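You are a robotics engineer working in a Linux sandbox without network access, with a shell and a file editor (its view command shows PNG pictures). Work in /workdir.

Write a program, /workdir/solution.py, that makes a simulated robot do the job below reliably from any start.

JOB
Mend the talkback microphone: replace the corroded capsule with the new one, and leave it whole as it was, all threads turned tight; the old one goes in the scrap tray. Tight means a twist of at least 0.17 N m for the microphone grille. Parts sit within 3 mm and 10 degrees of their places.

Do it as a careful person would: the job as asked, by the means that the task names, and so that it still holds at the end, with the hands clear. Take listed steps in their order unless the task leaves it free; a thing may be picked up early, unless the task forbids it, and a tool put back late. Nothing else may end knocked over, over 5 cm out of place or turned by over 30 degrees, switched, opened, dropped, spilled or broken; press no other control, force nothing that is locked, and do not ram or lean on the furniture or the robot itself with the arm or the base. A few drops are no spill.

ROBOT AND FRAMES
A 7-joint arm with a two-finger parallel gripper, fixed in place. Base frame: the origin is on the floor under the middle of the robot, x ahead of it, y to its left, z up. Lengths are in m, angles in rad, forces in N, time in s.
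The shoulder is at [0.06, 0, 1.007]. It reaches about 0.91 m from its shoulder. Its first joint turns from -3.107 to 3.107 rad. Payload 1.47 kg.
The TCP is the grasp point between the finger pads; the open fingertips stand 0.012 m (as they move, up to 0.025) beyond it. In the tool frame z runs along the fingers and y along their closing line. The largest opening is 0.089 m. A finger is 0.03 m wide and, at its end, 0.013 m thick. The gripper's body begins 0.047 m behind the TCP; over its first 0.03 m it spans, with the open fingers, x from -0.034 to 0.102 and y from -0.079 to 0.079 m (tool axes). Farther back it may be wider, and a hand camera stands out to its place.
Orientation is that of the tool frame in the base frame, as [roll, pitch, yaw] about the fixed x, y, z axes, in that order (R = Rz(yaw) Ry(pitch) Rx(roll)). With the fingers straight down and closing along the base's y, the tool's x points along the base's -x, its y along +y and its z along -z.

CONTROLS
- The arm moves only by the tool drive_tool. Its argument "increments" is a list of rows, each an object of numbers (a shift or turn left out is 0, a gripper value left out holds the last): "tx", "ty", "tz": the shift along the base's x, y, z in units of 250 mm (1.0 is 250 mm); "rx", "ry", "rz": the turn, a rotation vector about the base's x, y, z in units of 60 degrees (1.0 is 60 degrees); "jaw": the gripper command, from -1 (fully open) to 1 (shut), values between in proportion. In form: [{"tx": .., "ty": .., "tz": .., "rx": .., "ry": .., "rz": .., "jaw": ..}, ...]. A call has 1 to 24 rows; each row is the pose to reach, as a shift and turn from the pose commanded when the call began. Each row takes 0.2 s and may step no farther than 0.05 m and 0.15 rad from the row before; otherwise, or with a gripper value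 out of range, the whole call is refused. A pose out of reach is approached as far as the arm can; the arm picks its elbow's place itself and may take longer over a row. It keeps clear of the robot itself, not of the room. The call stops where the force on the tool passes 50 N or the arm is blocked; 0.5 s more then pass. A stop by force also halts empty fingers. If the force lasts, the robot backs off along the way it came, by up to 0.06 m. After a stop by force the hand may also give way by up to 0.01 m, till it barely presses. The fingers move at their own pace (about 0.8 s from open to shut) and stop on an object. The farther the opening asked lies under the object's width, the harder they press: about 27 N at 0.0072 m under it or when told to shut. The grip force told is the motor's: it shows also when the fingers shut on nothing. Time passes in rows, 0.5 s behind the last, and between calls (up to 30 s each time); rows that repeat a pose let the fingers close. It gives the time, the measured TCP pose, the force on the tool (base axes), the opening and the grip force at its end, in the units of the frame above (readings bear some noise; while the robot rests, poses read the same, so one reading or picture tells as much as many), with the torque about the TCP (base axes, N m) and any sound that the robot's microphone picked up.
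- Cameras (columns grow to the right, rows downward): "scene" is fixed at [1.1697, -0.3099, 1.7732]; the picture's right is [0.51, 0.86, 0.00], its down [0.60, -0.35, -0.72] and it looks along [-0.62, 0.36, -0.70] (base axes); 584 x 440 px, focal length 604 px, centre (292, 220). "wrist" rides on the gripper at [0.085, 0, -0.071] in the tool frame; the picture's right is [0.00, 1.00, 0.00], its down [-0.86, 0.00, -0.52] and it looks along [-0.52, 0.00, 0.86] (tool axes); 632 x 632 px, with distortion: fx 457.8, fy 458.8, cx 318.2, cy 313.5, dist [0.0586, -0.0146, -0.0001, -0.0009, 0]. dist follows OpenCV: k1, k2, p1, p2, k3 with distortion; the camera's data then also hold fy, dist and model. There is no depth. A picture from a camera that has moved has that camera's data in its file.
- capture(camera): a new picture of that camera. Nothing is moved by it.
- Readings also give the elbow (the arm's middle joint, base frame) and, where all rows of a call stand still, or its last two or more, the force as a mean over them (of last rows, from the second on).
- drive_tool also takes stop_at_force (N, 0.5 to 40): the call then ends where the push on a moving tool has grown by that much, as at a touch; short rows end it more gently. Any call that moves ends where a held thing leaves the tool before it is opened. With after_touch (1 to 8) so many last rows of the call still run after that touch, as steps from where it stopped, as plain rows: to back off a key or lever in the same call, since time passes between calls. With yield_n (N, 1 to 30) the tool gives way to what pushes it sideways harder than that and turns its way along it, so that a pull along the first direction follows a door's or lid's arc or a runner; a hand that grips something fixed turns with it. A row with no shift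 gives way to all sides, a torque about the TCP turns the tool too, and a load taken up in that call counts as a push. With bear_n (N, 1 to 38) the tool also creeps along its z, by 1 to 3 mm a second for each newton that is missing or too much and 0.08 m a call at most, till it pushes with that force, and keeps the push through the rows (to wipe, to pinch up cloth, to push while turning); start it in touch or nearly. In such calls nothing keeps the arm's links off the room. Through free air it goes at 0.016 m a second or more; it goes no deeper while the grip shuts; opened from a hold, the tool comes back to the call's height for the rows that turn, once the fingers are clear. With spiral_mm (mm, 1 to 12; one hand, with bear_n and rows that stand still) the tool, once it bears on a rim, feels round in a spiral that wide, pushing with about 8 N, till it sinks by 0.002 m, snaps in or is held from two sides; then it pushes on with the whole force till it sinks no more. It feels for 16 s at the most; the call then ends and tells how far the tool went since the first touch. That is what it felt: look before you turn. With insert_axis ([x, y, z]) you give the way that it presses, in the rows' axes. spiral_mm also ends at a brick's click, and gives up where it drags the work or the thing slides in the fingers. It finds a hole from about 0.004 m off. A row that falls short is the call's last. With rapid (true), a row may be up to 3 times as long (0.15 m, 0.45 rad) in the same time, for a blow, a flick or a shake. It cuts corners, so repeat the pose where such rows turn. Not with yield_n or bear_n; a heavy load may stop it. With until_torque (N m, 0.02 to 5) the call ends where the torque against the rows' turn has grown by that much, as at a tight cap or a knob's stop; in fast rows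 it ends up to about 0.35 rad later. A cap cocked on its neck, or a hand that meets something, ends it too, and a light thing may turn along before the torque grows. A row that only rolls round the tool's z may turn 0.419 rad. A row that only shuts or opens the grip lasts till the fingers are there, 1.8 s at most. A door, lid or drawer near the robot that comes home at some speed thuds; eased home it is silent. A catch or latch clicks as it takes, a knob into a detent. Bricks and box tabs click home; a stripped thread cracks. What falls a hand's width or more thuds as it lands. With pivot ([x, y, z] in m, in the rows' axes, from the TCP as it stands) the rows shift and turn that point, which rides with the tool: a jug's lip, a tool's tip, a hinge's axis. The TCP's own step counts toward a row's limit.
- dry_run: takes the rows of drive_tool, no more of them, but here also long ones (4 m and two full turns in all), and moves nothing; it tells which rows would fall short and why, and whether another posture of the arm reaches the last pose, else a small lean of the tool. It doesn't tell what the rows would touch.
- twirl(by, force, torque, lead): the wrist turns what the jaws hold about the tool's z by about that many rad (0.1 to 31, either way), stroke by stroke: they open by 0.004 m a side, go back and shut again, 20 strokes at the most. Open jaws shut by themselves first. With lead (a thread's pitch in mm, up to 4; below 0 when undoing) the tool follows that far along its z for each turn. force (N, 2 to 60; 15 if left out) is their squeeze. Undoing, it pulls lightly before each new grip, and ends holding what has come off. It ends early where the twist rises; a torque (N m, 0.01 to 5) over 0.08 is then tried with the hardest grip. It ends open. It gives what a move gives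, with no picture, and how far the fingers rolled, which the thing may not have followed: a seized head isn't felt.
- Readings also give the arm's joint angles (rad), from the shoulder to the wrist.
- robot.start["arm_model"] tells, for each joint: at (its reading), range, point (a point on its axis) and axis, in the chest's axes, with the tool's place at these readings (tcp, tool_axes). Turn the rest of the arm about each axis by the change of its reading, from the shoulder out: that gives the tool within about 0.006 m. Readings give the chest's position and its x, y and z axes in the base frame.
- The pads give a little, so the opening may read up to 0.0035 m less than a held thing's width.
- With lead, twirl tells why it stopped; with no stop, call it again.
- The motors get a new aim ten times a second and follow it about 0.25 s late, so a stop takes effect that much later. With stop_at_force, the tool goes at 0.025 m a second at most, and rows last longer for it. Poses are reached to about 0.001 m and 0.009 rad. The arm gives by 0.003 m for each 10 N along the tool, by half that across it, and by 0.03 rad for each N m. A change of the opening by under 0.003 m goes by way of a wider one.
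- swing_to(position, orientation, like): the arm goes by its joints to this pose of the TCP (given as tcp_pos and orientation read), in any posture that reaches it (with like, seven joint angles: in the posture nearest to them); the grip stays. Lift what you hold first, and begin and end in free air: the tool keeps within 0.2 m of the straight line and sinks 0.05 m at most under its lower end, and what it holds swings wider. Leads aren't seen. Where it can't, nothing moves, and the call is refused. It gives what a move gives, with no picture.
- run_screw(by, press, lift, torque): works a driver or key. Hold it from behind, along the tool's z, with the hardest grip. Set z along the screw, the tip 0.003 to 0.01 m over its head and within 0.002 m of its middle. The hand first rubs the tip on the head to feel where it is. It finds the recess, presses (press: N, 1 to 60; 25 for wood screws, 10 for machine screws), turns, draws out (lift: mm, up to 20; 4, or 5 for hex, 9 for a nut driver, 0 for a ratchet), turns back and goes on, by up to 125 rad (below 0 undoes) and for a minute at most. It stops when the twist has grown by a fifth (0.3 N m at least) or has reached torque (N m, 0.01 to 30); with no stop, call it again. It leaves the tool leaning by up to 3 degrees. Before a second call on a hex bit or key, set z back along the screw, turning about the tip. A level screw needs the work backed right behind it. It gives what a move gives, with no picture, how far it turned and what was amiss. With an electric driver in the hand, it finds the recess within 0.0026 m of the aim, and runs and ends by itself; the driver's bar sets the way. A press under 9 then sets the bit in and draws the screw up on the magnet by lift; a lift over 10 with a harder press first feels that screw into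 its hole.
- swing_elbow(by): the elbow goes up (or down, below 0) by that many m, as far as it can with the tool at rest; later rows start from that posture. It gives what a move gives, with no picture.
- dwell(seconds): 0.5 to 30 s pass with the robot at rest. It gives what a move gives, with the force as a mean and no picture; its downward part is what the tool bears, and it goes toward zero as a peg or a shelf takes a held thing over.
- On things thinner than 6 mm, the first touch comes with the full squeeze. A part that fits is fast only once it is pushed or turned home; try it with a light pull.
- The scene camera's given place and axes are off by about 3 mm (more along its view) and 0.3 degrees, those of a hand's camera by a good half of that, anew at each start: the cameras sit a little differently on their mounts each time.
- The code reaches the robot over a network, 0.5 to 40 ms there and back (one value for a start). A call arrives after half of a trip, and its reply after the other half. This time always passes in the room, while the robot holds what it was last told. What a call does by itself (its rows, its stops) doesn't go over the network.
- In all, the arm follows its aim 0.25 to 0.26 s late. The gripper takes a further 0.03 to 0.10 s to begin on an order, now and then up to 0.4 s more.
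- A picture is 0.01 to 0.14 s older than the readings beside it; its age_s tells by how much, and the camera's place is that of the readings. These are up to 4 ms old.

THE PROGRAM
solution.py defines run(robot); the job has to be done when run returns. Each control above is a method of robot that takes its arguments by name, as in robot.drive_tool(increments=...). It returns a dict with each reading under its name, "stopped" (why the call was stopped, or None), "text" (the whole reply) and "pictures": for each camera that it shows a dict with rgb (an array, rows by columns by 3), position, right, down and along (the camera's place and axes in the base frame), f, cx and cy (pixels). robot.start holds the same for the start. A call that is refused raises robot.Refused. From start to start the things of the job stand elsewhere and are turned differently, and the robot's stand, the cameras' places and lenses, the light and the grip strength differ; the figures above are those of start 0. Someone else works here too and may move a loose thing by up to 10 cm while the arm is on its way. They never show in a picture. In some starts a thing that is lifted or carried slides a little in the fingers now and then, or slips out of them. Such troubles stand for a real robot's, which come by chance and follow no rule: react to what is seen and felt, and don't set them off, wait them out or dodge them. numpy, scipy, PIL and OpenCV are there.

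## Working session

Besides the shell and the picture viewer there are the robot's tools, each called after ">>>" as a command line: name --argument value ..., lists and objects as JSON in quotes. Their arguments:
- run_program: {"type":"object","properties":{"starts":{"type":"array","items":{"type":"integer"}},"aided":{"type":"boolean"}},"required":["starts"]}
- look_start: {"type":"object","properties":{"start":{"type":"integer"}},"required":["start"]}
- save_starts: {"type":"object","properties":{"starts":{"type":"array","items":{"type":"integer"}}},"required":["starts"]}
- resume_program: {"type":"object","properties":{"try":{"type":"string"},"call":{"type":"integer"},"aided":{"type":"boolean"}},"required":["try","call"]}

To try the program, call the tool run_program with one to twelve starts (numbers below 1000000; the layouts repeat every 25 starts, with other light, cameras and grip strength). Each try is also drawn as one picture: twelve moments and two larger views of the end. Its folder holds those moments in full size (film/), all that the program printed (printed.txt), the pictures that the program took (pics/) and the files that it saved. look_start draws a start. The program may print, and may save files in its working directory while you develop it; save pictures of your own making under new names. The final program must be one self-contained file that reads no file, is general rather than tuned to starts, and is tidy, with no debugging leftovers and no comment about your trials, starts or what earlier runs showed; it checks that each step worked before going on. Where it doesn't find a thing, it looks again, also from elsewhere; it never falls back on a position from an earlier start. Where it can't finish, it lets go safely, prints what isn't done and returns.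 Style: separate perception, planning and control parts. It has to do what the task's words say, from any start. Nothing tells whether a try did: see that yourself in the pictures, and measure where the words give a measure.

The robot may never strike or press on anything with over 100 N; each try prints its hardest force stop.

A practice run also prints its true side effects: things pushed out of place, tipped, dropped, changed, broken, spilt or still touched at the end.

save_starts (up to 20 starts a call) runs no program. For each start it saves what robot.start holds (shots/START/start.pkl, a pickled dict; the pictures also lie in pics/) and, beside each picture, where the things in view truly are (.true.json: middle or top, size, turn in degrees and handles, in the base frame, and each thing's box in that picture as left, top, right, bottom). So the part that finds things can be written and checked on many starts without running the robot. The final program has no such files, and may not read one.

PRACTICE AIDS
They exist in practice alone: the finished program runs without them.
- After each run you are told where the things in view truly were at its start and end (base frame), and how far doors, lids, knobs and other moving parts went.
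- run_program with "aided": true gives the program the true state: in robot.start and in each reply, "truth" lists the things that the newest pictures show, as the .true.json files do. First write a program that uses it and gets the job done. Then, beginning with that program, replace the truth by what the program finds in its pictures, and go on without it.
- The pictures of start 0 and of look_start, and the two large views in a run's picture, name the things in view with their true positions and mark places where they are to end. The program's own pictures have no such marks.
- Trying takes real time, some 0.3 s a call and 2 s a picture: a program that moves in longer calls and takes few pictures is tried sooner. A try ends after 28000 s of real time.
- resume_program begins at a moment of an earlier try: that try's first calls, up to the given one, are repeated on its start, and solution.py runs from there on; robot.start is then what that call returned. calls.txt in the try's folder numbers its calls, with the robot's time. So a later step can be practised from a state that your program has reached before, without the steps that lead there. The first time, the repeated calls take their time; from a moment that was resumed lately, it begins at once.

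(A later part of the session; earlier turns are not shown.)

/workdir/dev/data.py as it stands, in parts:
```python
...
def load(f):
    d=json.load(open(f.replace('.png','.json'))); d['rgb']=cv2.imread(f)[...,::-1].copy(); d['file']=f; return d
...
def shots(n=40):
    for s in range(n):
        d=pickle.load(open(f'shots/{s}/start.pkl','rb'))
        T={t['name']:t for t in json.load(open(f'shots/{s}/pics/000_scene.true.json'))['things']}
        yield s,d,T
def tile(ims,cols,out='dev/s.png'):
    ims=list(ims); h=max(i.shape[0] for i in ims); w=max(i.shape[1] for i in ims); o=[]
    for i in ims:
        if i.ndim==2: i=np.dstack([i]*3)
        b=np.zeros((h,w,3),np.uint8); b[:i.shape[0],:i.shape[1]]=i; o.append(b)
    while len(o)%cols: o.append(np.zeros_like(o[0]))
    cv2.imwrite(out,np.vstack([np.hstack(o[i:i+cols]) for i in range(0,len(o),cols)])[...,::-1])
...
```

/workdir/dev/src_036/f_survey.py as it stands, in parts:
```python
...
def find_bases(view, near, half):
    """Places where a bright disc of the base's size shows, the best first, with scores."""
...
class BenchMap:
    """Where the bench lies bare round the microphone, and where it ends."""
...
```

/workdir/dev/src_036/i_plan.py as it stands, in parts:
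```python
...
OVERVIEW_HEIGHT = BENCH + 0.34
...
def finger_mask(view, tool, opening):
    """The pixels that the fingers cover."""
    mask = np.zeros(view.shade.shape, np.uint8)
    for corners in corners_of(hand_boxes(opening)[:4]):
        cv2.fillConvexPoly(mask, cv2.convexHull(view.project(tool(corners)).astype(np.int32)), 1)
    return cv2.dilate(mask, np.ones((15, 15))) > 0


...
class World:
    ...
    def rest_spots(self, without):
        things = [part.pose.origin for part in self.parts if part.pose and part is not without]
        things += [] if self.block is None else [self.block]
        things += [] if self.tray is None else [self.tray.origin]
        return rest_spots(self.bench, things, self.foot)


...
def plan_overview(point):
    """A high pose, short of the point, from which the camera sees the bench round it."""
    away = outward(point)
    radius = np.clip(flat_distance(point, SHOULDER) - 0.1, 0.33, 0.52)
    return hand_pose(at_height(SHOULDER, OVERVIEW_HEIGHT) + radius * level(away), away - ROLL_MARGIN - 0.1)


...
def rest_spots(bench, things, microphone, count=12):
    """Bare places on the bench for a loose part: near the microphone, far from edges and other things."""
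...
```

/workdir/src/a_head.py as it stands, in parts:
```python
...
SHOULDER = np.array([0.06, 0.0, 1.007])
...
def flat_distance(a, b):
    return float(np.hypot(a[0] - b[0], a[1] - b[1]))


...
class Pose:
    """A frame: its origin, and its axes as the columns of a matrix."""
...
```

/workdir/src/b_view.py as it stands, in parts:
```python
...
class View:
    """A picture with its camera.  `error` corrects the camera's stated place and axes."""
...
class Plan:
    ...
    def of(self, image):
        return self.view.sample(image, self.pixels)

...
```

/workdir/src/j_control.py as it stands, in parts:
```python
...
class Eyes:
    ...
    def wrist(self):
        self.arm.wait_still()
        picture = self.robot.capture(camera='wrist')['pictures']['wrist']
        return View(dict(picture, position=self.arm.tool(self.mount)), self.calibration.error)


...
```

```bash
cd /workdir; cat src/k_job.py; cat dev/tb.py; cat dev/P.py; sed -n 1,109p src/b_view.py
```

```text
# --------------------------------------------------------------------------
# The job
# --------------------------------------------------------------------------

STROKE = 2 * (np.pi - ROLL_MARGIN) - 0.1
STEADYING_PRESS = 6
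TIGHT = 0.24
ATTEMPTS = 6


class Job:
    """Does whichever step is due, judged by the state of things, till none is left."""

    def __init__(self, robot):
        self.world = World()
        self.hand = Hand(robot, self.world)
        self.scout = Scout(self.hand, self.world)
        self.arm = self.hand.arm
        self.capsule_home = self.tight = self.jammed = False
        self.turned_in, self.twist = THREAD_ANGLE, 0.0

    def due(self):
        """The steps that can be done now, the most pressing first, with the part that each is about."""
        world = self.world
        grille, old, new = world.parts
        if not world.bench:
            return [(self.survey, None)]
        if self.hand.part:
            return [(self.put_aside, self.hand.part)]
        steps = [(self.scout.search, part) for part in world.parts if not part.pose]
        if world.mounted(grille) and (self.jammed or not (self.capsule_home and world.threaded)):
            steps.append((self.take_off, grille))
        if old.pose and not world.scrapped(old) and not (world.mounted(old) and world.mounted(grille)):
            steps.append((self.scrap, old))
        if new.pose and not (self.capsule_home or world.mounted(grille) or world.mounted(old)):
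            steps.append((self.plug_in, new) if new.pose.tilt < 0.2 else (self.stand_up, new))
        if self.capsule_home and grille.pose and not world.mounted(grille):
            steps.append((self.put_on, grille) if grille.pose.tilt < 0.2 else (self.stand_up, grille))
        if self.capsule_home and world.threaded and not (self.tight or self.jammed):
            steps.append((self.screw_tight, grille))
        return steps

    def run(self):
        attempts = Counter()
        while steps := [step for step in self.due() if attempts[step] < ATTEMPTS]:
            action, part = steps[0]
            attempts[action, part] += 1
            try:
                action(part)
            except Trouble as trouble:
                self.recover(trouble)
            if self.capsule_home and 'pop' in self.arm.heard:
                self.capsule_home = self.tight = False
        self.finish()

    def recover(self, trouble):
        print(f'Trouble: {trouble}')
        try:
            if self.hand.part and not self.arm.grip_width:
                self.hand.lose()
            self.hand.back_off()
        except Dropped as drop:
            self.recover(drop)
        except Trouble as more:
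            print(f'Trouble: {more}')

    def finish(self):
        """Empty the hand, rise clear and tell how things stand."""
        try:
            if self.hand.part:
                self.arm.feel((BENCH - self.arm.tool.origin[2]) * UP, 3, 0.003)
                self.hand.let_go()
            self.hand.back_off()
            self.arm.feel(0.03 * UP, 12, 0.005)
        except Trouble as trouble:
            self.recover(trouble)
        undone = [task for done, task in (
            (self.world.scrapped(self.world.old), 'the corroded capsule is not in the scrap tray'),
            (self.capsule_home, 'the new capsule is not fitted'),
            (self.tight, 'the grille is not screwed on tight')) if not done]
        print(f"Not done: {'; '.join(undone)}." if undone else f'Done; the grille is tight at {self.twist:.2f} N m.')

    def survey(self, _):
        self.arm.open_to(FULL_OPENING)
        self.scout.survey()

    # Taking and putting down.

    def fetch(self, part, goals):
        """Take the part so that it can be brought to one of the goals; returns the tool's pose there."""
        plan = plan_transfer(part, self.world.room(part), goals, self.arm.tool)
        if not plan:
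            raise Trouble(f'there is no way to take the {part.name}')
        grasp, goal = plan
        planned = part.waist
        self.arm.open_to(part.solid.opening)
        self.hand.go(grasp.shifted(APPROACH * UP))
        self.scout.confirm(part)
        self.hand.reach_down(grasp.shifted(part.waist - planned))
        self.hand.close_on(part)
        self.pull_clear(part)
        return goal

    def pull_clear(self, part):
        """Lift the gripped part straight up; where it catches, or the microphone comes along, set it back."""
        arm, start = self.arm, self.arm.tool
        pull = 8 if part is self.world.grille else 20
        if arm.feel(0.012 * UP, pull, 0.002) or arm.wrench(2)[0][2] < -3.5 or arm.feel(0.04 * UP, 8, 0.004):
            arm.feel(start.origin - arm.tool.origin, 12, 0.002)
            self.hand.let_go()
            raise Stuck(f'the {part.name} does not come free')

    def resting_places(self, part, tilt=0.0):
        """Goals that rest the part on a bare piece of the bench."""
        return resting_goals(part.solid, self.world.rest_spots(part), tilt)

    def put_down(self, goals):
        """Put the held part down at the best of these goals, and check that it stays."""
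        part = self.hand.part
        goal = cheapest(goals(self.hand.held), self.world.room(), part.solid.width + 0.018, self.arm.tool)[1]
        if not goal:
            raise Trouble(f'there is no place for the {part.name}')
        self.hand.set_down(goal)
        self.scout.confirm(part)

    def put_aside(self, part):
        upright, lying = self.resting_places(part), self.resting_places(part, part.solid.lying_tilt)
        self.put_down(lambda held: itertools.chain(upright(held), ((cost + 20, tool) for cost, tool in lying(held))))

    def stand_up(self, part):
        """Stand a fallen part up or, where the hand can't do that in one go, lay it so that it can."""
        room, goals = self.world.room(part), self.resting_places(part)
        if not plan_transfer(part, room, goals, self.arm.tool):
            goals = righting_goals(part, self.world.rest_spots(part), room)
        self.fetch(part, goals)
        self.put_down(goals)

    # The steps of the repair.

    def grip_grille(self, roll):
        """Grip the grille where it sits on the microphone, the last joint at this roll, and press it down."""
        arm, world = self.arm, self.world
        grasp = hand_pose(at_height(world.foot, THREAD_START + GRILLE.waist + 0.007), outward(world.foot) + roll)
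        arm.open_to(GRILLE.width + 0.014)
        if arm.tool.origin[2] > grasp.origin[2] + 0.02:
            self.hand.go(grasp.shifted(APPROACH * UP))
            self.hand.reach_down(grasp)
        else:
            arm.twist(roll - arm.roll, 0, 0.4)
            arm.settle(grasp)
        if not arm.shut_on(GRILLE.width):
            raise Trouble('the fingers missed the grille')
        arm.press(STEADYING_PRESS)

    def take_off(self, grille):
        """Unscrew the grille and stand it on the bench."""
        self.tight = False
        try:
            if self.world.threaded or self.turned_in > 0:
                self.unscrew()
                grille.pose = Pose.along(at_height(self.world.foot, THREAD_START), UP, THREAD_ANGLE - self.turned_in)
                self.hand.take_over(grille)
                self.turned_in = max(self.turned_in, 0)
                self.pull_clear(grille)
            else:
                self.fetch(grille, self.resting_places(grille))
        except Stuck:
            self.turned_in += STROKE
            raise
        self.jammed, self.turned_in = False, 0
        self.put_aside(grille)

    def unscrew(self):
        """Turn the grille back past the start of its thread, or till it binds; ends holding it.

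        A grille that only rests on the neck binds when turned back, so a loose one is first turned in a little.
        """
        self.scout.over_microphone()
        limit = 0.6
        if not (self.jammed or self.turned_in >= THREAD_ANGLE):
            self.grip_grille(ROLL_MARGIN + 1.5)
            limit = 0.6 if self.turn_grille(-1.4, 0.14, until_torque=0.15) else 0.2
        while self.turned_in > -1.5:
            self.grip_grille(ROLL_MARGIN + 0.05)
            if self.turn_grille(STROKE, 0.4, until_torque=limit):
                break
            limit = 0.2
        self.arm.drive([row(0.002 * UP)])

    def turn_grille(self, angle, step, **options):
        """Turn the gripped grille and keep count; returns why the turn stopped early, if it did."""
        before = self.arm.roll
        stopped = self.arm.twist(angle, STEADYING_PRESS, step, **options)
        self.turned_in -= self.arm.roll - before
        return stopped

    def scrap(self, old):
        """Pull the corroded capsule out, or pick it up, and lay it in the tray."""
        tilt = min((0, CAPSULE.lying_tilt, np.pi), key=lambda rest: abs(rest - old.pose.tilt))

        def in_tray():
            self.scout.find_tray()
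            return resting_goals(CAPSULE, [(0, at_height(self.world.tray.origin, TRAY_FLOOR))], tilt)

        self.fetch(old, in_tray())
        self.put_down(in_tray())

    def plug_in(self, new):
        """Push the new capsule home, red dot over red dot."""
        hand, world = self.hand, self.world

        def home(held):
            return world.socket.shifted(-PIN_LENGTH * UP) * held.inverse()

        if not world.mounted(new):
            self.scout.measure_socket()
        self.scout.measure_new()
        self.fetch(new, lambda held: [(0, home(held))])
        for attempt in range(4):
            view = self.hover(lambda: home(hand.held).shifted((PIN_LENGTH + 0.015) * UP))
            if not self.scout.sight_socket(view):
                continue
            self.measure_held(view)
            hand.go(home(hand.held).shifted((PIN_LENGTH + 0.008) * UP))
            self.measure_held(hand.eyes.wrist())
            if self.push_home(home(hand.held), feel_round=attempt > 0):
                break
            hand.lift(0.02)
        else:
            raise Trouble('the new capsule does not go home')
        hand.let_go()
        hand.lift(0.05)
        self.scout.confirm(new)
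        if new.pose.origin[2] > CAPSULE_FOOT + 0.002:
            raise Trouble('the new capsule stands too high')
        self.capsule_home = True

    def hover(self, over):
        """Bring the held part next to `over()`, and measure the microphone from there; returns the picture."""
        hand = self.hand
        for _ in range(3):
            hand.go(plan_hover(over(), self.world.room(), self.arm.opening, hand.cargo))
            view = hand.eyes.wrist()
            if self.scout.sight_microphone(view):
                return view
        raise Trouble('the microphone does not show clearly')

    def measure_held(self, view):
        hand, tool = self.hand, self.arm.tool
        if hand.part is self.world.grille:
            hand.held = measure_held(view, hand.part, tool, hand.held) or hand.held
        elif found := measure_capsule(view, tool * hand.held):
            hand.held = tool.inverse() * found[0]

    def push_home(self, home, feel_round):
        """Push the held capsule's pins into the socket; tells whether it snapped in."""
        arm = self.arm
        arm.heard = ''
        arm.settle(home.shifted((PIN_LENGTH + 0.002) * UP), self.hand.held.origin, 0.0005)
        arm.feel(-(PIN_LENGTH + 0.008) * UP, 14, 0.001)
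        if 'snap' not in arm.heard and feel_round:
            arm.press(12, spiral_mm=3, insert_axis=[0, 0, -1])
        snapped = arm.heard.rfind('snap') > arm.heard.rfind('pop')
        arm.heard = ''
        return snapped

    def put_on(self, grille):
        """Lower the grille over the capsule, if it can be the way round it was, till it rests on its thread."""
        hand, world = self.hand, self.world

        def on_neck(held):
            neck = at_height(world.foot, THREAD_START)
            return [(3 * abs(wrap(off)), Pose.along(neck, UP, THREAD_ANGLE + off) * held.inverse()) for off in HEADINGS]

        def seat():
            part = Pose.along(at_height(world.foot, THREAD_START))
            pose = planned * hand.held
            upright = planned.turned(np.cross(pose.axis, UP), pose.origin)
            return upright.shifted(part.origin - pose.origin)

        grille.pose = Pose.along(grille.pose.origin, grille.pose.axis, grille.mark)
        planned = self.fetch(grille, on_neck)
        clear = CAPSULE_FOOT + CAPSULE_LENGTH - THREAD_START
        for _ in range(3):
            self.measure_held(self.hover(lambda: seat().shifted((clear + 0.018) * UP)))
            hand.go(seat().shifted((clear + 0.012) * UP))
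            if self.lower_collar(seat(), clear):
                break
            hand.lift(clear + 0.01)
        else:
            raise Trouble('the grille does not go down to its thread')
        hand.let_go(0.014)
        hand.lift(0.05)
        self.scout.confirm(grille)

    def lower_collar(self, seat, clear):
        """Feel the held grille down past the capsule; tells whether the neck is well inside its collar."""
        arm = self.arm
        for height, below in ((clear + 0.003, 0.011), (0.011, -0.006)):
            arm.settle(seat.shifted(height * UP), self.hand.held.origin, 0.0005)
            if arm.feel((below - height) * UP, 3, 0.001 if below < 0 else 0.002):
                break
        return arm.tool.origin[2] < seat.origin[2] + 0.007

    def screw_tight(self, grille):
        """Run the grille down its thread, tighten it, and check that it sits flush."""
        arm = self.arm
        for _ in range(int(np.ceil(THREAD_ANGLE / STROKE)) + 2):
            self.grip_grille(2 * np.pi - ROLL_MARGIN - 0.05)
            if self.turn_grille(-STROKE, 0.14, until_torque=0.15) and self.nip_up():
                break
        else:
            self.jammed = True
            raise Trouble('the grille does not take its thread')
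        arm.open_to(GRILLE.width + 0.02)
        self.hand.lift(0.055)
        self.scout.confirm(grille)
        if grille.pose.origin[2] > GRILLE_FOOT + 0.0018 or self.turned_in < THREAD_ANGLE / 2:
            self.jammed = True
            raise Trouble('the grille is tight but not flush')
        self.tight, self.turned_in = True, THREAD_ANGLE

    def nip_up(self):
        """Turn on in small steps till the twist is that of a tight thread; tells whether it got there."""
        for _ in range(12):
            if self.arm.roll < 0.3:
                break
            self.turn_grille(-0.05, 0.025)
            self.twist = self.arm.wrench()[1][2]
            if self.twist > TIGHT:
                return True
        return False


def run(robot):
    Job(robot).run()
exec(open('dev/P.py').read())
fs=sorted(glob.glob('runs/039_start9041/pics/*wrist.png'))[1:]
def tool_of(v):
    cam=np.array([[0,1,0],[-.857,0,-.515],[-.515,0,.857]]); A=(cam.T@v.stated_axes).T
    return Pose(v.stated_origin-A@np.array([.085,0,-.071]),Rotation.from_matrix(A).as_matrix())
ims=[]; foot=np.array([.644,.171,BENCH])
for f in fs[2:3]:
    v=View(load(f)); t=tool_of(v); print(f,t.origin)
    b=BenchMap(v,foot,finger_mask(v,t,.089))
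    im=gam(b.plan.of(v.rgb)); ov=im.copy(); ov[b.bare]=(0.6*ov[b.bare]+[0,100,0]).astype(np.uint8)
    for c,s in rest_spots(b,[np.array([.637,.311,0]),np.array([.653,.015,0])],foot):
        cv2.circle(ov,tuple(((s-b.plan.corner)[:2]/.003).astype(int)),2,(255,0,0),-1)
    ims+=[cv2.resize(im,None,fx=1.9,fy=1.9),cv2.resize(ov,None,fx=1.9,fy=1.9)]
tile(ims+[gam(v.rgb)],3)
import sys,glob; sys.path.insert(0,'dev')
from data import *
exec(open('src/a_head.py').read())
for f in sorted(glob.glob('src/[b-i]_*.py')): exec(compile(open(f).read(),f,'exec'))
np.set_printoptions(precision=2,suppress=True,linewidth=200)
PG=Part('grille',GRILLE,grille_edges,mesh_map,GRILLE_FOOT); PN=Part('new',CAPSULE,new_capsule_edges,blue_map,CAPSULE_FOOT); PO=Part('old',CAPSULE,old_capsule_edges,brown_map,CAPSULE_FOOT)
NAME={'grille':'microphone grille','new':'new capsule','old':'corroded capsule'}
def mid(part,p): return p((.0302 if part is PG else .0205)*UP)
def tview(r): return View(r['pic'],r.get('error',np.zeros(6)) if r['cam']=='wrist' else np.zeros(6))
def ttool(r): return Pose(np.array(r['pos']),Rotation.from_euler('xyz',r['ori']).as_matrix())
def gam(x): return (255*(np.clip(x,0,255)/255.)**0.6).astype(np.uint8)
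def draw(v,part,pose,im=None,col=(0,255,0)):
    im=gam(v.rgb) if im is None else im
    for q in v.project(pose(part.edges(v,pose).points)): cv2.circle(im,tuple(np.round(q).astype(int)),1,col,-1)
    return im

# --------------------------------------------------------------------------
# Perception
# --------------------------------------------------------------------------


class View:
    """A picture with its camera.  `error` corrects the camera's stated place and axes."""

    def __init__(self, picture, error=np.zeros(6)):
        self.rgb = np.asarray(picture['rgb'], np.float32)
        self.stated_origin = np.array(picture['position'], float)
        self.stated_axes = Rotation.from_matrix(
            np.array([picture['right'], picture['down'], picture['along']], float)).as_matrix()
        self.focal = np.array([picture['f'], picture.get('fy', picture['f'])], float)
        self.centre = np.array([picture['cx'], picture['cy']], float)
        self.dist = np.array(picture.get('dist', np.zeros(5)), float)
        self.shade = np.log(self.rgb.mean(2) + 12)
        self.correct(error)

    def correct(self, error):
        self.origin = self.stated_origin + error[:3] @ self.stated_axes
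        self.axes = Rotation.from_rotvec(error[3:]).as_matrix().T @ self.stated_axes

    @cached_property
    def slope(self):
        return np.dstack(np.gradient(blur(self.shade, 1.2))[::-1])

    @cached_property
    def hues(self):
        """Log ratios of red to green and of green to blue."""
        red, green, blue = np.moveaxis(blur(self.rgb, 0.7) + 10, 2, 0)
        return np.log(red / green), np.log(green / blue)

    def pixels_for(self, length, point):
        """How large this length shows at that point."""
        return self.focal[0] * length / np.linalg.norm(point - self.origin)

    def project(self, points):
        """Pixels of points in the base frame; far outside for points behind the camera."""
        q = (np.asarray(points) - self.origin) @ self.axes.T
        depth = np.maximum(q[..., 2], 1e-3)
        x, y = np.clip(q[..., 0] / depth, -1.5, 1.5), np.clip(q[..., 1] / depth, -1.5, 1.5)
        k1, k2, p1, p2, k3 = self.dist
        r2 = x * x + y * y
        scale = 1 + r2 * (k1 + r2 * (k2 + r2 * k3))
        bent = np.stack([x * scale + 2 * p1 * x * y + p2 * (r2 + 2 * x * x),
                         y * scale + p1 * (r2 + 2 * y * y) + 2 * p2 * x * y], -1)
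        return bent * self.focal + self.centre

    def rays(self, pixels):
        bent = (np.asarray(pixels, float) - self.centre) / self.focal
        flat = cv2.undistortPoints(bent.reshape(-1, 1, 2), np.eye(3), self.dist).reshape(bent.shape)
        return unit(np.concatenate([flat, np.ones_like(flat[..., :1])], -1) @ self.axes)

    def on_level(self, pixels, z):
        """Where the rays through these pixels meet the horizontal plane at z."""
        rays = self.rays(pixels)
        return self.origin + rays * ((z - self.origin[2]) / np.minimum(rays[..., 2:], -1e-3))

    def holds(self, pixels, margin=2):
        size = np.array(self.shade.shape[::-1])
        return ((pixels >= margin) & (pixels < size - 1 - margin)).all(-1)

    def sample(self, image, pixels):
        """Values of a picture-sized array at these pixels."""
        pixels = np.asarray(pixels, np.float32)
        flat = pixels.reshape(-1, 2)
        rows = -(-len(flat) // 1024)
        table = np.zeros((rows * 1024, 2), np.float32)
        table[:len(flat)] = flat
        values = cv2.remap(image, table.reshape(rows, 1024, 2), None, cv2.INTER_LINEAR,
                           borderMode=cv2.BORDER_REPLICATE)
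        return values.reshape(rows * 1024, -1)[:len(flat)].reshape(pixels.shape[:-1] + image.shape[2:])


class Plan:
    """A square of a horizontal plane, ruled into cells, as one view shows it."""

    def __init__(self, view, centre, half, cell):
        self.view, self.cell = view, cell
        steps = np.arange(-round(half / cell), round(half / cell) + 1) * cell
        self.corner = np.asarray(centre, float) + [steps[0], steps[0], 0]
        xs, ys = np.meshgrid(steps, steps)
        self.points = np.asarray(centre, float) + np.stack([xs, ys, np.zeros_like(xs)], -1)
        self.pixels = view.project(self.points)
        self.seen = view.holds(self.pixels)

    def of(self, image):
        return self.view.sample(image, self.pixels)

    def point(self, column, row):
        return self.corner + [column * self.cell, row * self.cell, 0]


def blur(image, sigma):
    return cv2.GaussianBlur(np.asarray(image, np.float32), (0, 0), sigma)


def ramp(value, low, high):
    return np.clip((value - low) / (high - low), 0, 1).astype(np.float32)


def peaks(score, spacing, count):
    """(column, row, value) of the best local maxima."""
    rows, columns = np.nonzero(score == ndimage.maximum_filter(score, spacing))
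    order = np.argsort(-score[rows, columns])[:count]
    return [(columns[i], rows[i], float(score[rows[i], columns[i]])) for i in order]
```

```bash
cd /workdir; cat dev/data.py; ls runs | tail -60; ls runs/039_start9041 runs/039_start9041/pics | head -40; ls shots | head -60; cat shots/0/pics/*scene.true.json | head -80
```

```text
import glob, pickle, json, numpy as np, cv2
def load(f):
    d=json.load(open(f.replace('.png','.json'))); d['rgb']=cv2.imread(f)[...,::-1].copy(); d['file']=f; return d
def fix(r):
    from scipy.spatial.transform import Rotation as R
    if r['cam']=='wrist': r['pic']['position']=np.array(r['pos'])+R.from_euler('xyz',r['ori']).apply([.085,0,-.071])
def run(d, labels=None):
    fs=sorted(glob.glob(d+'/pics/*.png'))[2:]; log=pickle.load(open(d+'/log.pkl','rb')); out=[]
    for f,r in zip(fs,log):
        if labels is None or r['label'] in labels:
            r=dict(r); r['pic']=load(f); fix(r); r['T']={t['name']:t for t in r.get('truth') or []}; out.append(r)
    return out
def runs(pat, labels=None):
    for d in sorted(x for x in glob.glob('runs/'+pat) if glob.glob(x+'/log.pkl')):
        yield d.split('/')[-1], run(d,labels)
def shots(n=40):
    for s in range(n):
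        d=pickle.load(open(f'shots/{s}/start.pkl','rb'))
        T={t['name']:t for t in json.load(open(f'shots/{s}/pics/000_scene.true.json'))['things']}
        yield s,d,T
def tile(ims,cols,out='dev/s.png'):
    ims=list(ims); h=max(i.shape[0] for i in ims); w=max(i.shape[1] for i in ims); o=[]
    for i in ims:
        if i.ndim==2: i=np.dstack([i]*3)
        b=np.zeros((h,w,3),np.uint8); b[:i.shape[0],:i.shape[1]]=i; o.append(b)
    while len(o)%cols: o.append(np.zeros_like(o[0]))
    cv2.imwrite(out,np.vstack([np.hstack(o[i:i+cols]) for i in range(0,len(o),cols)])[...,::-1])
def rec(d,k):
    """record of 'pic k' in trace.txt"""
    return run('runs/'+d)[k-2]
def tview(r): return View(r['pic'],r['error'] if r['cam']=='wrist' else np.zeros(6))
032_start37
033_start33
033_start34
033_start36
033_start37
034_start26
034_start27
034_start28
034_start29
034_start30
034_start35
034_start38
035_start30
035_start32
035_start39
036_start100
036_start101
036_start102
036_start103
036_start104
036_start105
036_start106
036_start107
036_start108
036_start109
036_start110
036_start111
037_start0
037_start12
037_start19
037_start22
037_start24
037_start4
038_start112
038_start113
038_start114
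038_start115
038_start116
038_start117
038_start118
038_start119
038_start120
038_start121
038_start122
038_start123
039_start1024
039_start10347
039_start21119
039_start2318
039_start35208
039_start3771
039_start4402
039_start5160
039_start6913
039_start7255
039_start8629
039_start9041
040_start3771
041_start3771
042_start3771
runs/039_start9041:
calls.txt
film
film.png
pics
printed.txt
solution.py

runs/039_start9041/pics:
000_scene.json
000_scene.png
000_wrist.json
000_wrist.png
002_scene.json
002_scene.png
006_wrist.json
006_wrist.png
010_wrist.json
010_wrist.png
014_wrist.json
014_wrist.png
022_wrist.json
022_wrist.png
029_wrist.json
029_wrist.png
035_wrist.json
035_wrist.png
0
1
10
11
12
13
14
15
16
17
18
19
2
20
21
22
23
24
25
26
27
28
29
3
30
31
32
33
34
35
36
37
38
39
4
5
6
7
8
9
{"time_s": 0.0, "things": [{"name": "talkback microphone", "centre": [0.57, 0.253, 0.812], "size": [0.124, 0.124, 0.105], "yaw": -106.0, "tilt": 0, "foot_top_z": [0.76, 0.865], "box": [352, 268, 411, 321]}, {"name": "new capsule", "centre": [0.547, 0.399, 0.786], "size": [0.027, 0.027, 0.041], "yaw": -32.0, "tilt": 0, "foot_top_z": [0.766, 0.807], "box": [423, 246, 437, 264]}, {"name": "microphone grille", "centre": [0.57, 0.253, 0.884], "size": [0.05, 0.05, 0.06], "yaw": -106.0, "tilt": 0, "foot_top_z": [0.854, 0.915], "box": [374, 244, 400, 276]}, {"name": "talk scrap", "top": [0.53, 0.109, 0.764], "size": [0.084, 0.094], "yaw": -88.0}]}
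```

```bash
cd /workdir; cat > dev/ov.py <<'E'
exec(open('dev/P.py').read())
def tool_of(v):
    cam=np.array([[0,1,0],[-.857,0,-.515],[-.515,0,.857]]); A=(cam.T@v.stated_axes).T
    return Pose(v.stated_origin-A@np.array([.085,0,-.071]),Rotation.from_matrix(A).as_matrix())
TR={s:T for s,d,T in shots(25)}
def overviews(pats=('036_*','038_*','039_*')):
    out=[]
    for p in pats:
      for d in sorted(glob.glob('runs/'+p)):
        s=int(d.split('start')[1]); best=None
        for f in sorted(glob.glob(d+'/pics/*wrist.png'))[1:]:
            v=View(load(f)); t=tool_of(v)
            if abs(t.origin[2]-OVERVIEW_HEIGHT)>0.01: break
            near=np.array(TR[s%25]['talkback microphone']['centre'])
            fb=[x for x,sc in find_bases(v,near,0.4) if sc>.52]
            if fb and flat_distance(fb[0],t.origin)<.3:
                best=(s,f,fb[0])
                if flat_distance(plan_overview(fb[0]).origin,t.origin)<0.042: break
        if best: out.append(best)
        else: print('none',d)
    return out
if __name__=='__main__':
    o=overviews(); pickle.dump(o,open('dev/ov.pkl','wb'))
    for s,f,foot in o: print(s,s%25,f.split('/')[-1],foot[:2],np.array(TR[s%25]['talkback microphone']['centre'][:2]))
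E
python3 dev/ov.py
```

```text
100 0 005_wrist.png [0.57 0.25] [0.57 0.25]
101 1 005_wrist.png [0.62 0.2 ] [0.62 0.2 ]
102 2 006_wrist.png [0.31 0.57] [0.32 0.57]
103 3 006_wrist.png [0.59 0.21] [0.59 0.21]
104 4 006_wrist.png [0.7  0.22] [0.7  0.21]
105 5 005_wrist.png [0.57 0.27] [0.57 0.27]
106 6 010_wrist.png [0.56 0.23] [0.55 0.23]
107 7 005_wrist.png [0.63 0.17] [0.63 0.17]
108 8 005_wrist.png [0.61 0.26] [0.61 0.26]
109 9 005_wrist.png [0.55 0.26] [0.55 0.26]
110 10 006_wrist.png [0.24 0.52] [0.23 0.52]
111 11 005_wrist.png [0.58 0.16] [0.58 0.15]
112 12 005_wrist.png [0.54 0.16] [0.55 0.15]
113 13 005_wrist.png [0.57 0.26] [0.57 0.26]
114 14 006_wrist.png [0.66 0.26] [0.66 0.26]
115 15 007_wrist.png [0.21 0.53] [0.21 0.53]
116 16 007_wrist.png [0.64 0.17] [0.64 0.17]
117 17 006_wrist.png [0.63 0.27] [0.63 0.27]
118 18 007_wrist.png [ 0.64 -0.33] [ 0.64 -0.32]
119 19 010_wrist.png [0.24 0.48] [0.24 0.48]
120 20 005_wrist.png [0.57 0.27] [0.57 0.27]
121 21 006_wrist.png [0.56 0.26] [0.57 0.26]
122 22 005_wrist.png [0.69 0.26] [0.69 0.26]
123 23 006_wrist.png [0.56 0.17] [0.57 0.17]
1024 24 006_wrist.png [0.51 0.28] [0.51 0.28]
10347 22 006_wrist.png [0.69 0.27] [0.69 0.26]
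21119 19 006_wrist.png [0.24 0.48] [0.24 0.48]
2318 18 005_wrist.png [ 0.64 -0.32] [ 0.64 -0.32]
35208 8 005_wrist.png [0.61 0.26] [0.61 0.26]
3771 21 009_wrist.png [0.57 0.26] [0.57 0.26]
4402 2 007_wrist.png [0.32 0.57] [0.32 0.57]
5160 10 007_wrist.png [0.23 0.52] [0.23 0.52]
6913 13 005_wrist.png [0.57 0.25] [0.57 0.26]
7255 5 007_wrist.png [0.57 0.27] [0.57 0.27]
8629 4 006_wrist.png [0.7  0.21] [0.7  0.21]
9041 16 014_wrist.png [0.64 0.17] [0.64 0.17]
```

```bash
cd /workdir; cat > dev/tb2.py <<'E'
import sys
exec(open('dev/ov.py').read().split("if __name__")[0])
O=pickle.load(open('dev/ov.pkl','rb'))
lo,hi=int(sys.argv[1]),int(sys.argv[2])
ims=[]
for s,f,foot in O[lo:hi]:
    v=View(load(f)); t=tool_of(v); T=TR[s%25]
    b=BenchMap(v,foot,finger_mask(v,t,.089))
    im=gam(b.plan.of(v.rgb))*b.plan.seen[...,None]; ov=im.copy(); ov[b.bare]=(0.8*ov[b.bare]+[0,50,0]).astype(np.uint8)
    px=lambda p: tuple(((np.asarray(p)[:2]-b.plan.corner[:2])/.003).astype(int))
    cs=cv2.findContours(b.top.astype(np.uint8),cv2.RETR_EXTERNAL,cv2.CHAIN_APPROX_SIMPLE)[0]; cv2.drawContours(ov,cs,-1,(0,255,255),1)
    things=[np.array((T[n].get('centre') or T[n].get('top'))) for n in ('new capsule','talk scrap') if n in T]
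    for k,(c,sp) in enumerate(rest_spots(b,things,foot)):
        cv2.circle(ov,px(sp),3 if k==0 else 1,(255,0,0),-1)
    cv2.circle(ov,px(SHOULDER),int(.71/.003),(255,255,0),1)
    cv2.putText(ov,f'{s} L{s%25}',(4,14),0,.5,(255,255,255),1)
    ims.append(ov[30:-30,30:-30] if 0 else ov)
tile(ims,int(sys.argv[3]) if len(sys.argv)>3 else 6)
E
python3 dev/tb2.py 0 18; python3 - <<'E'
import json
for s in (0,2,16,18):
    import glob
    for f in glob.glob(f'/workdir/shots/{s}/pics/*.true.json'):
        print(s,f[-22:],[(t['name'],t.get('centre',t.get('top')),t['yaw']) for t in json.load(open(f))['things']])
E
```

```text
0 cs/000_wrist.true.json [('talkback microphone', [0.57, 0.253, 0.812], -106.0), ('new capsule', [0.547, 0.399, 0.786], -32.0), ('microphone grille', [0.57, 0.253, 0.884], -106.0), ('talk scrap', [0.53, 0.109, 0.764], -88.0)]
0 cs/000_scene.true.json [('talkback microphone', [0.57, 0.253, 0.812], -106.0), ('new capsule', [0.547, 0.399, 0.786], -32.0), ('microphone grille', [0.57, 0.253, 0.884], -106.0), ('talk scrap', [0.53, 0.109, 0.764], -88.0)]
2 cs/000_wrist.true.json [('talkback microphone', [0.317, 0.573, 0.812], -42.0), ('new capsule', [0.182, 0.634, 0.786], -38.0), ('microphone grille', [0.317, 0.573, 0.884], -42.0), ('talk scrap', [0.382, 0.442, 0.764], -56.0)]
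2 cs/000_scene.true.json [('talkback microphone', [0.317, 0.573, 0.812], -42.0), ('new capsule', [0.182, 0.634, 0.786], -38.0), ('microphone grille', [0.317, 0.573, 0.884], -42.0), ('talk scrap', [0.382, 0.442, 0.764], -56.0)]
16 cs/000_wrist.true.json [('talkback microphone', [0.644, 0.171, 0.812], -79.0), ('new capsule', [0.637, 0.311, 0.786], -81.0), ('microphone grille', [0.644, 0.171, 0.884], -79.0), ('talk scrap', [0.653, 0.015, 0.764], -71.0)]
16 cs/000_scene.true.json [('talkback microphone', [0.644, 0.171, 0.812], -79.0), ('new capsule', [0.637, 0.311, 0.786], -81.0), ('microphone grille', [0.644, 0.171, 0.884], -79.0), ('talk scrap', [0.653, 0.015, 0.764], -71.0)]
18 cs/000_wrist.true.json [('talkback microphone', [0.641, -0.324, 0.812], -132.0), ('new capsule', [0.822, -0.289, 0.786], -80.0), ('microphone grille', [0.641, -0.324, 0.884], -132.0), ('talk scrap', [0.522, -0.437, 0.764], -130.0), ('scrap tray', [0.522, -0.437, 0.773], -130.0)]
18 cs/000_scene.true.json [('talkback microphone', [0.641, -0.324, 0.812], -132.0), ('new capsule', [0.822, -0.289, 0.786], -80.0), ('microphone grille', [0.641, -0.324, 0.884], -132.0), ('talk scrap', [0.522, -0.437, 0.764], -130.0), ('scrap tray', [0.522, -0.437, 0.773], -130.0)]
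```

View /workdir/dev/s.png

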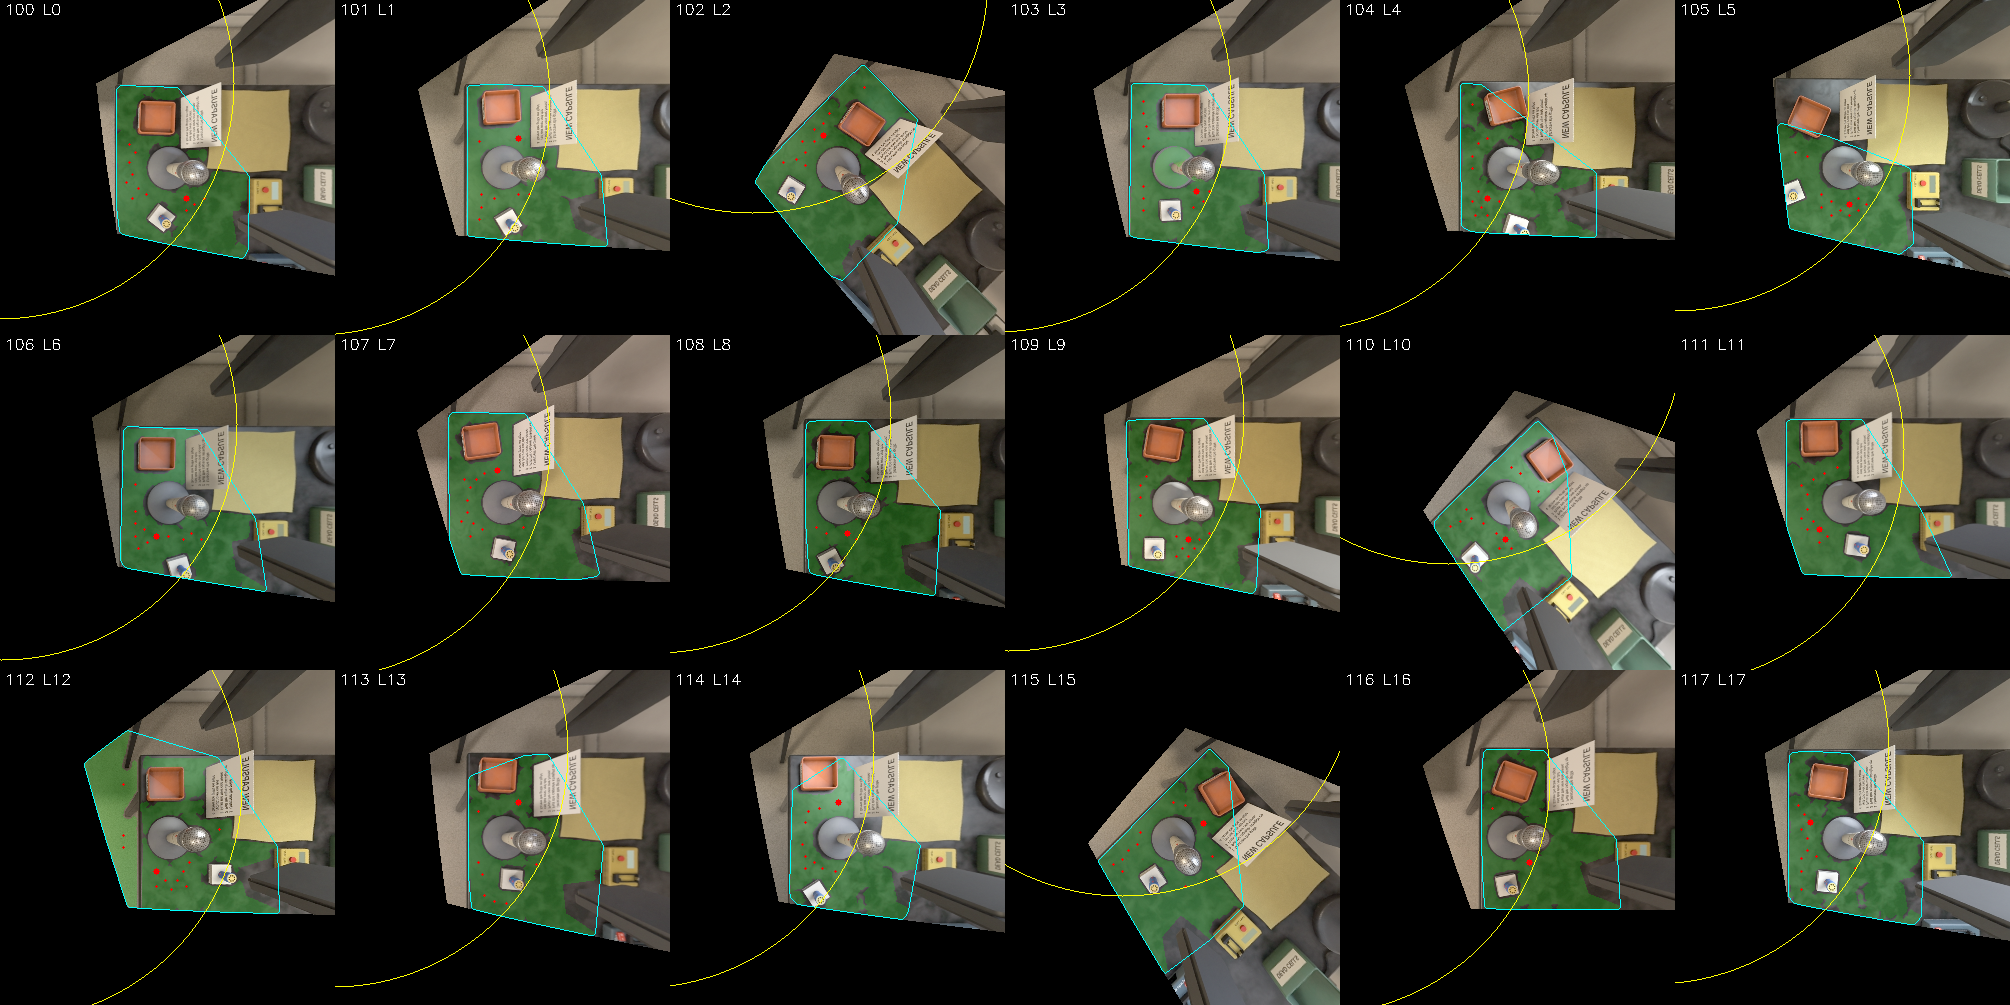

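```bash
cd /workdir; python3 dev/tb2.py 18 36
```

```text
(no output)
```

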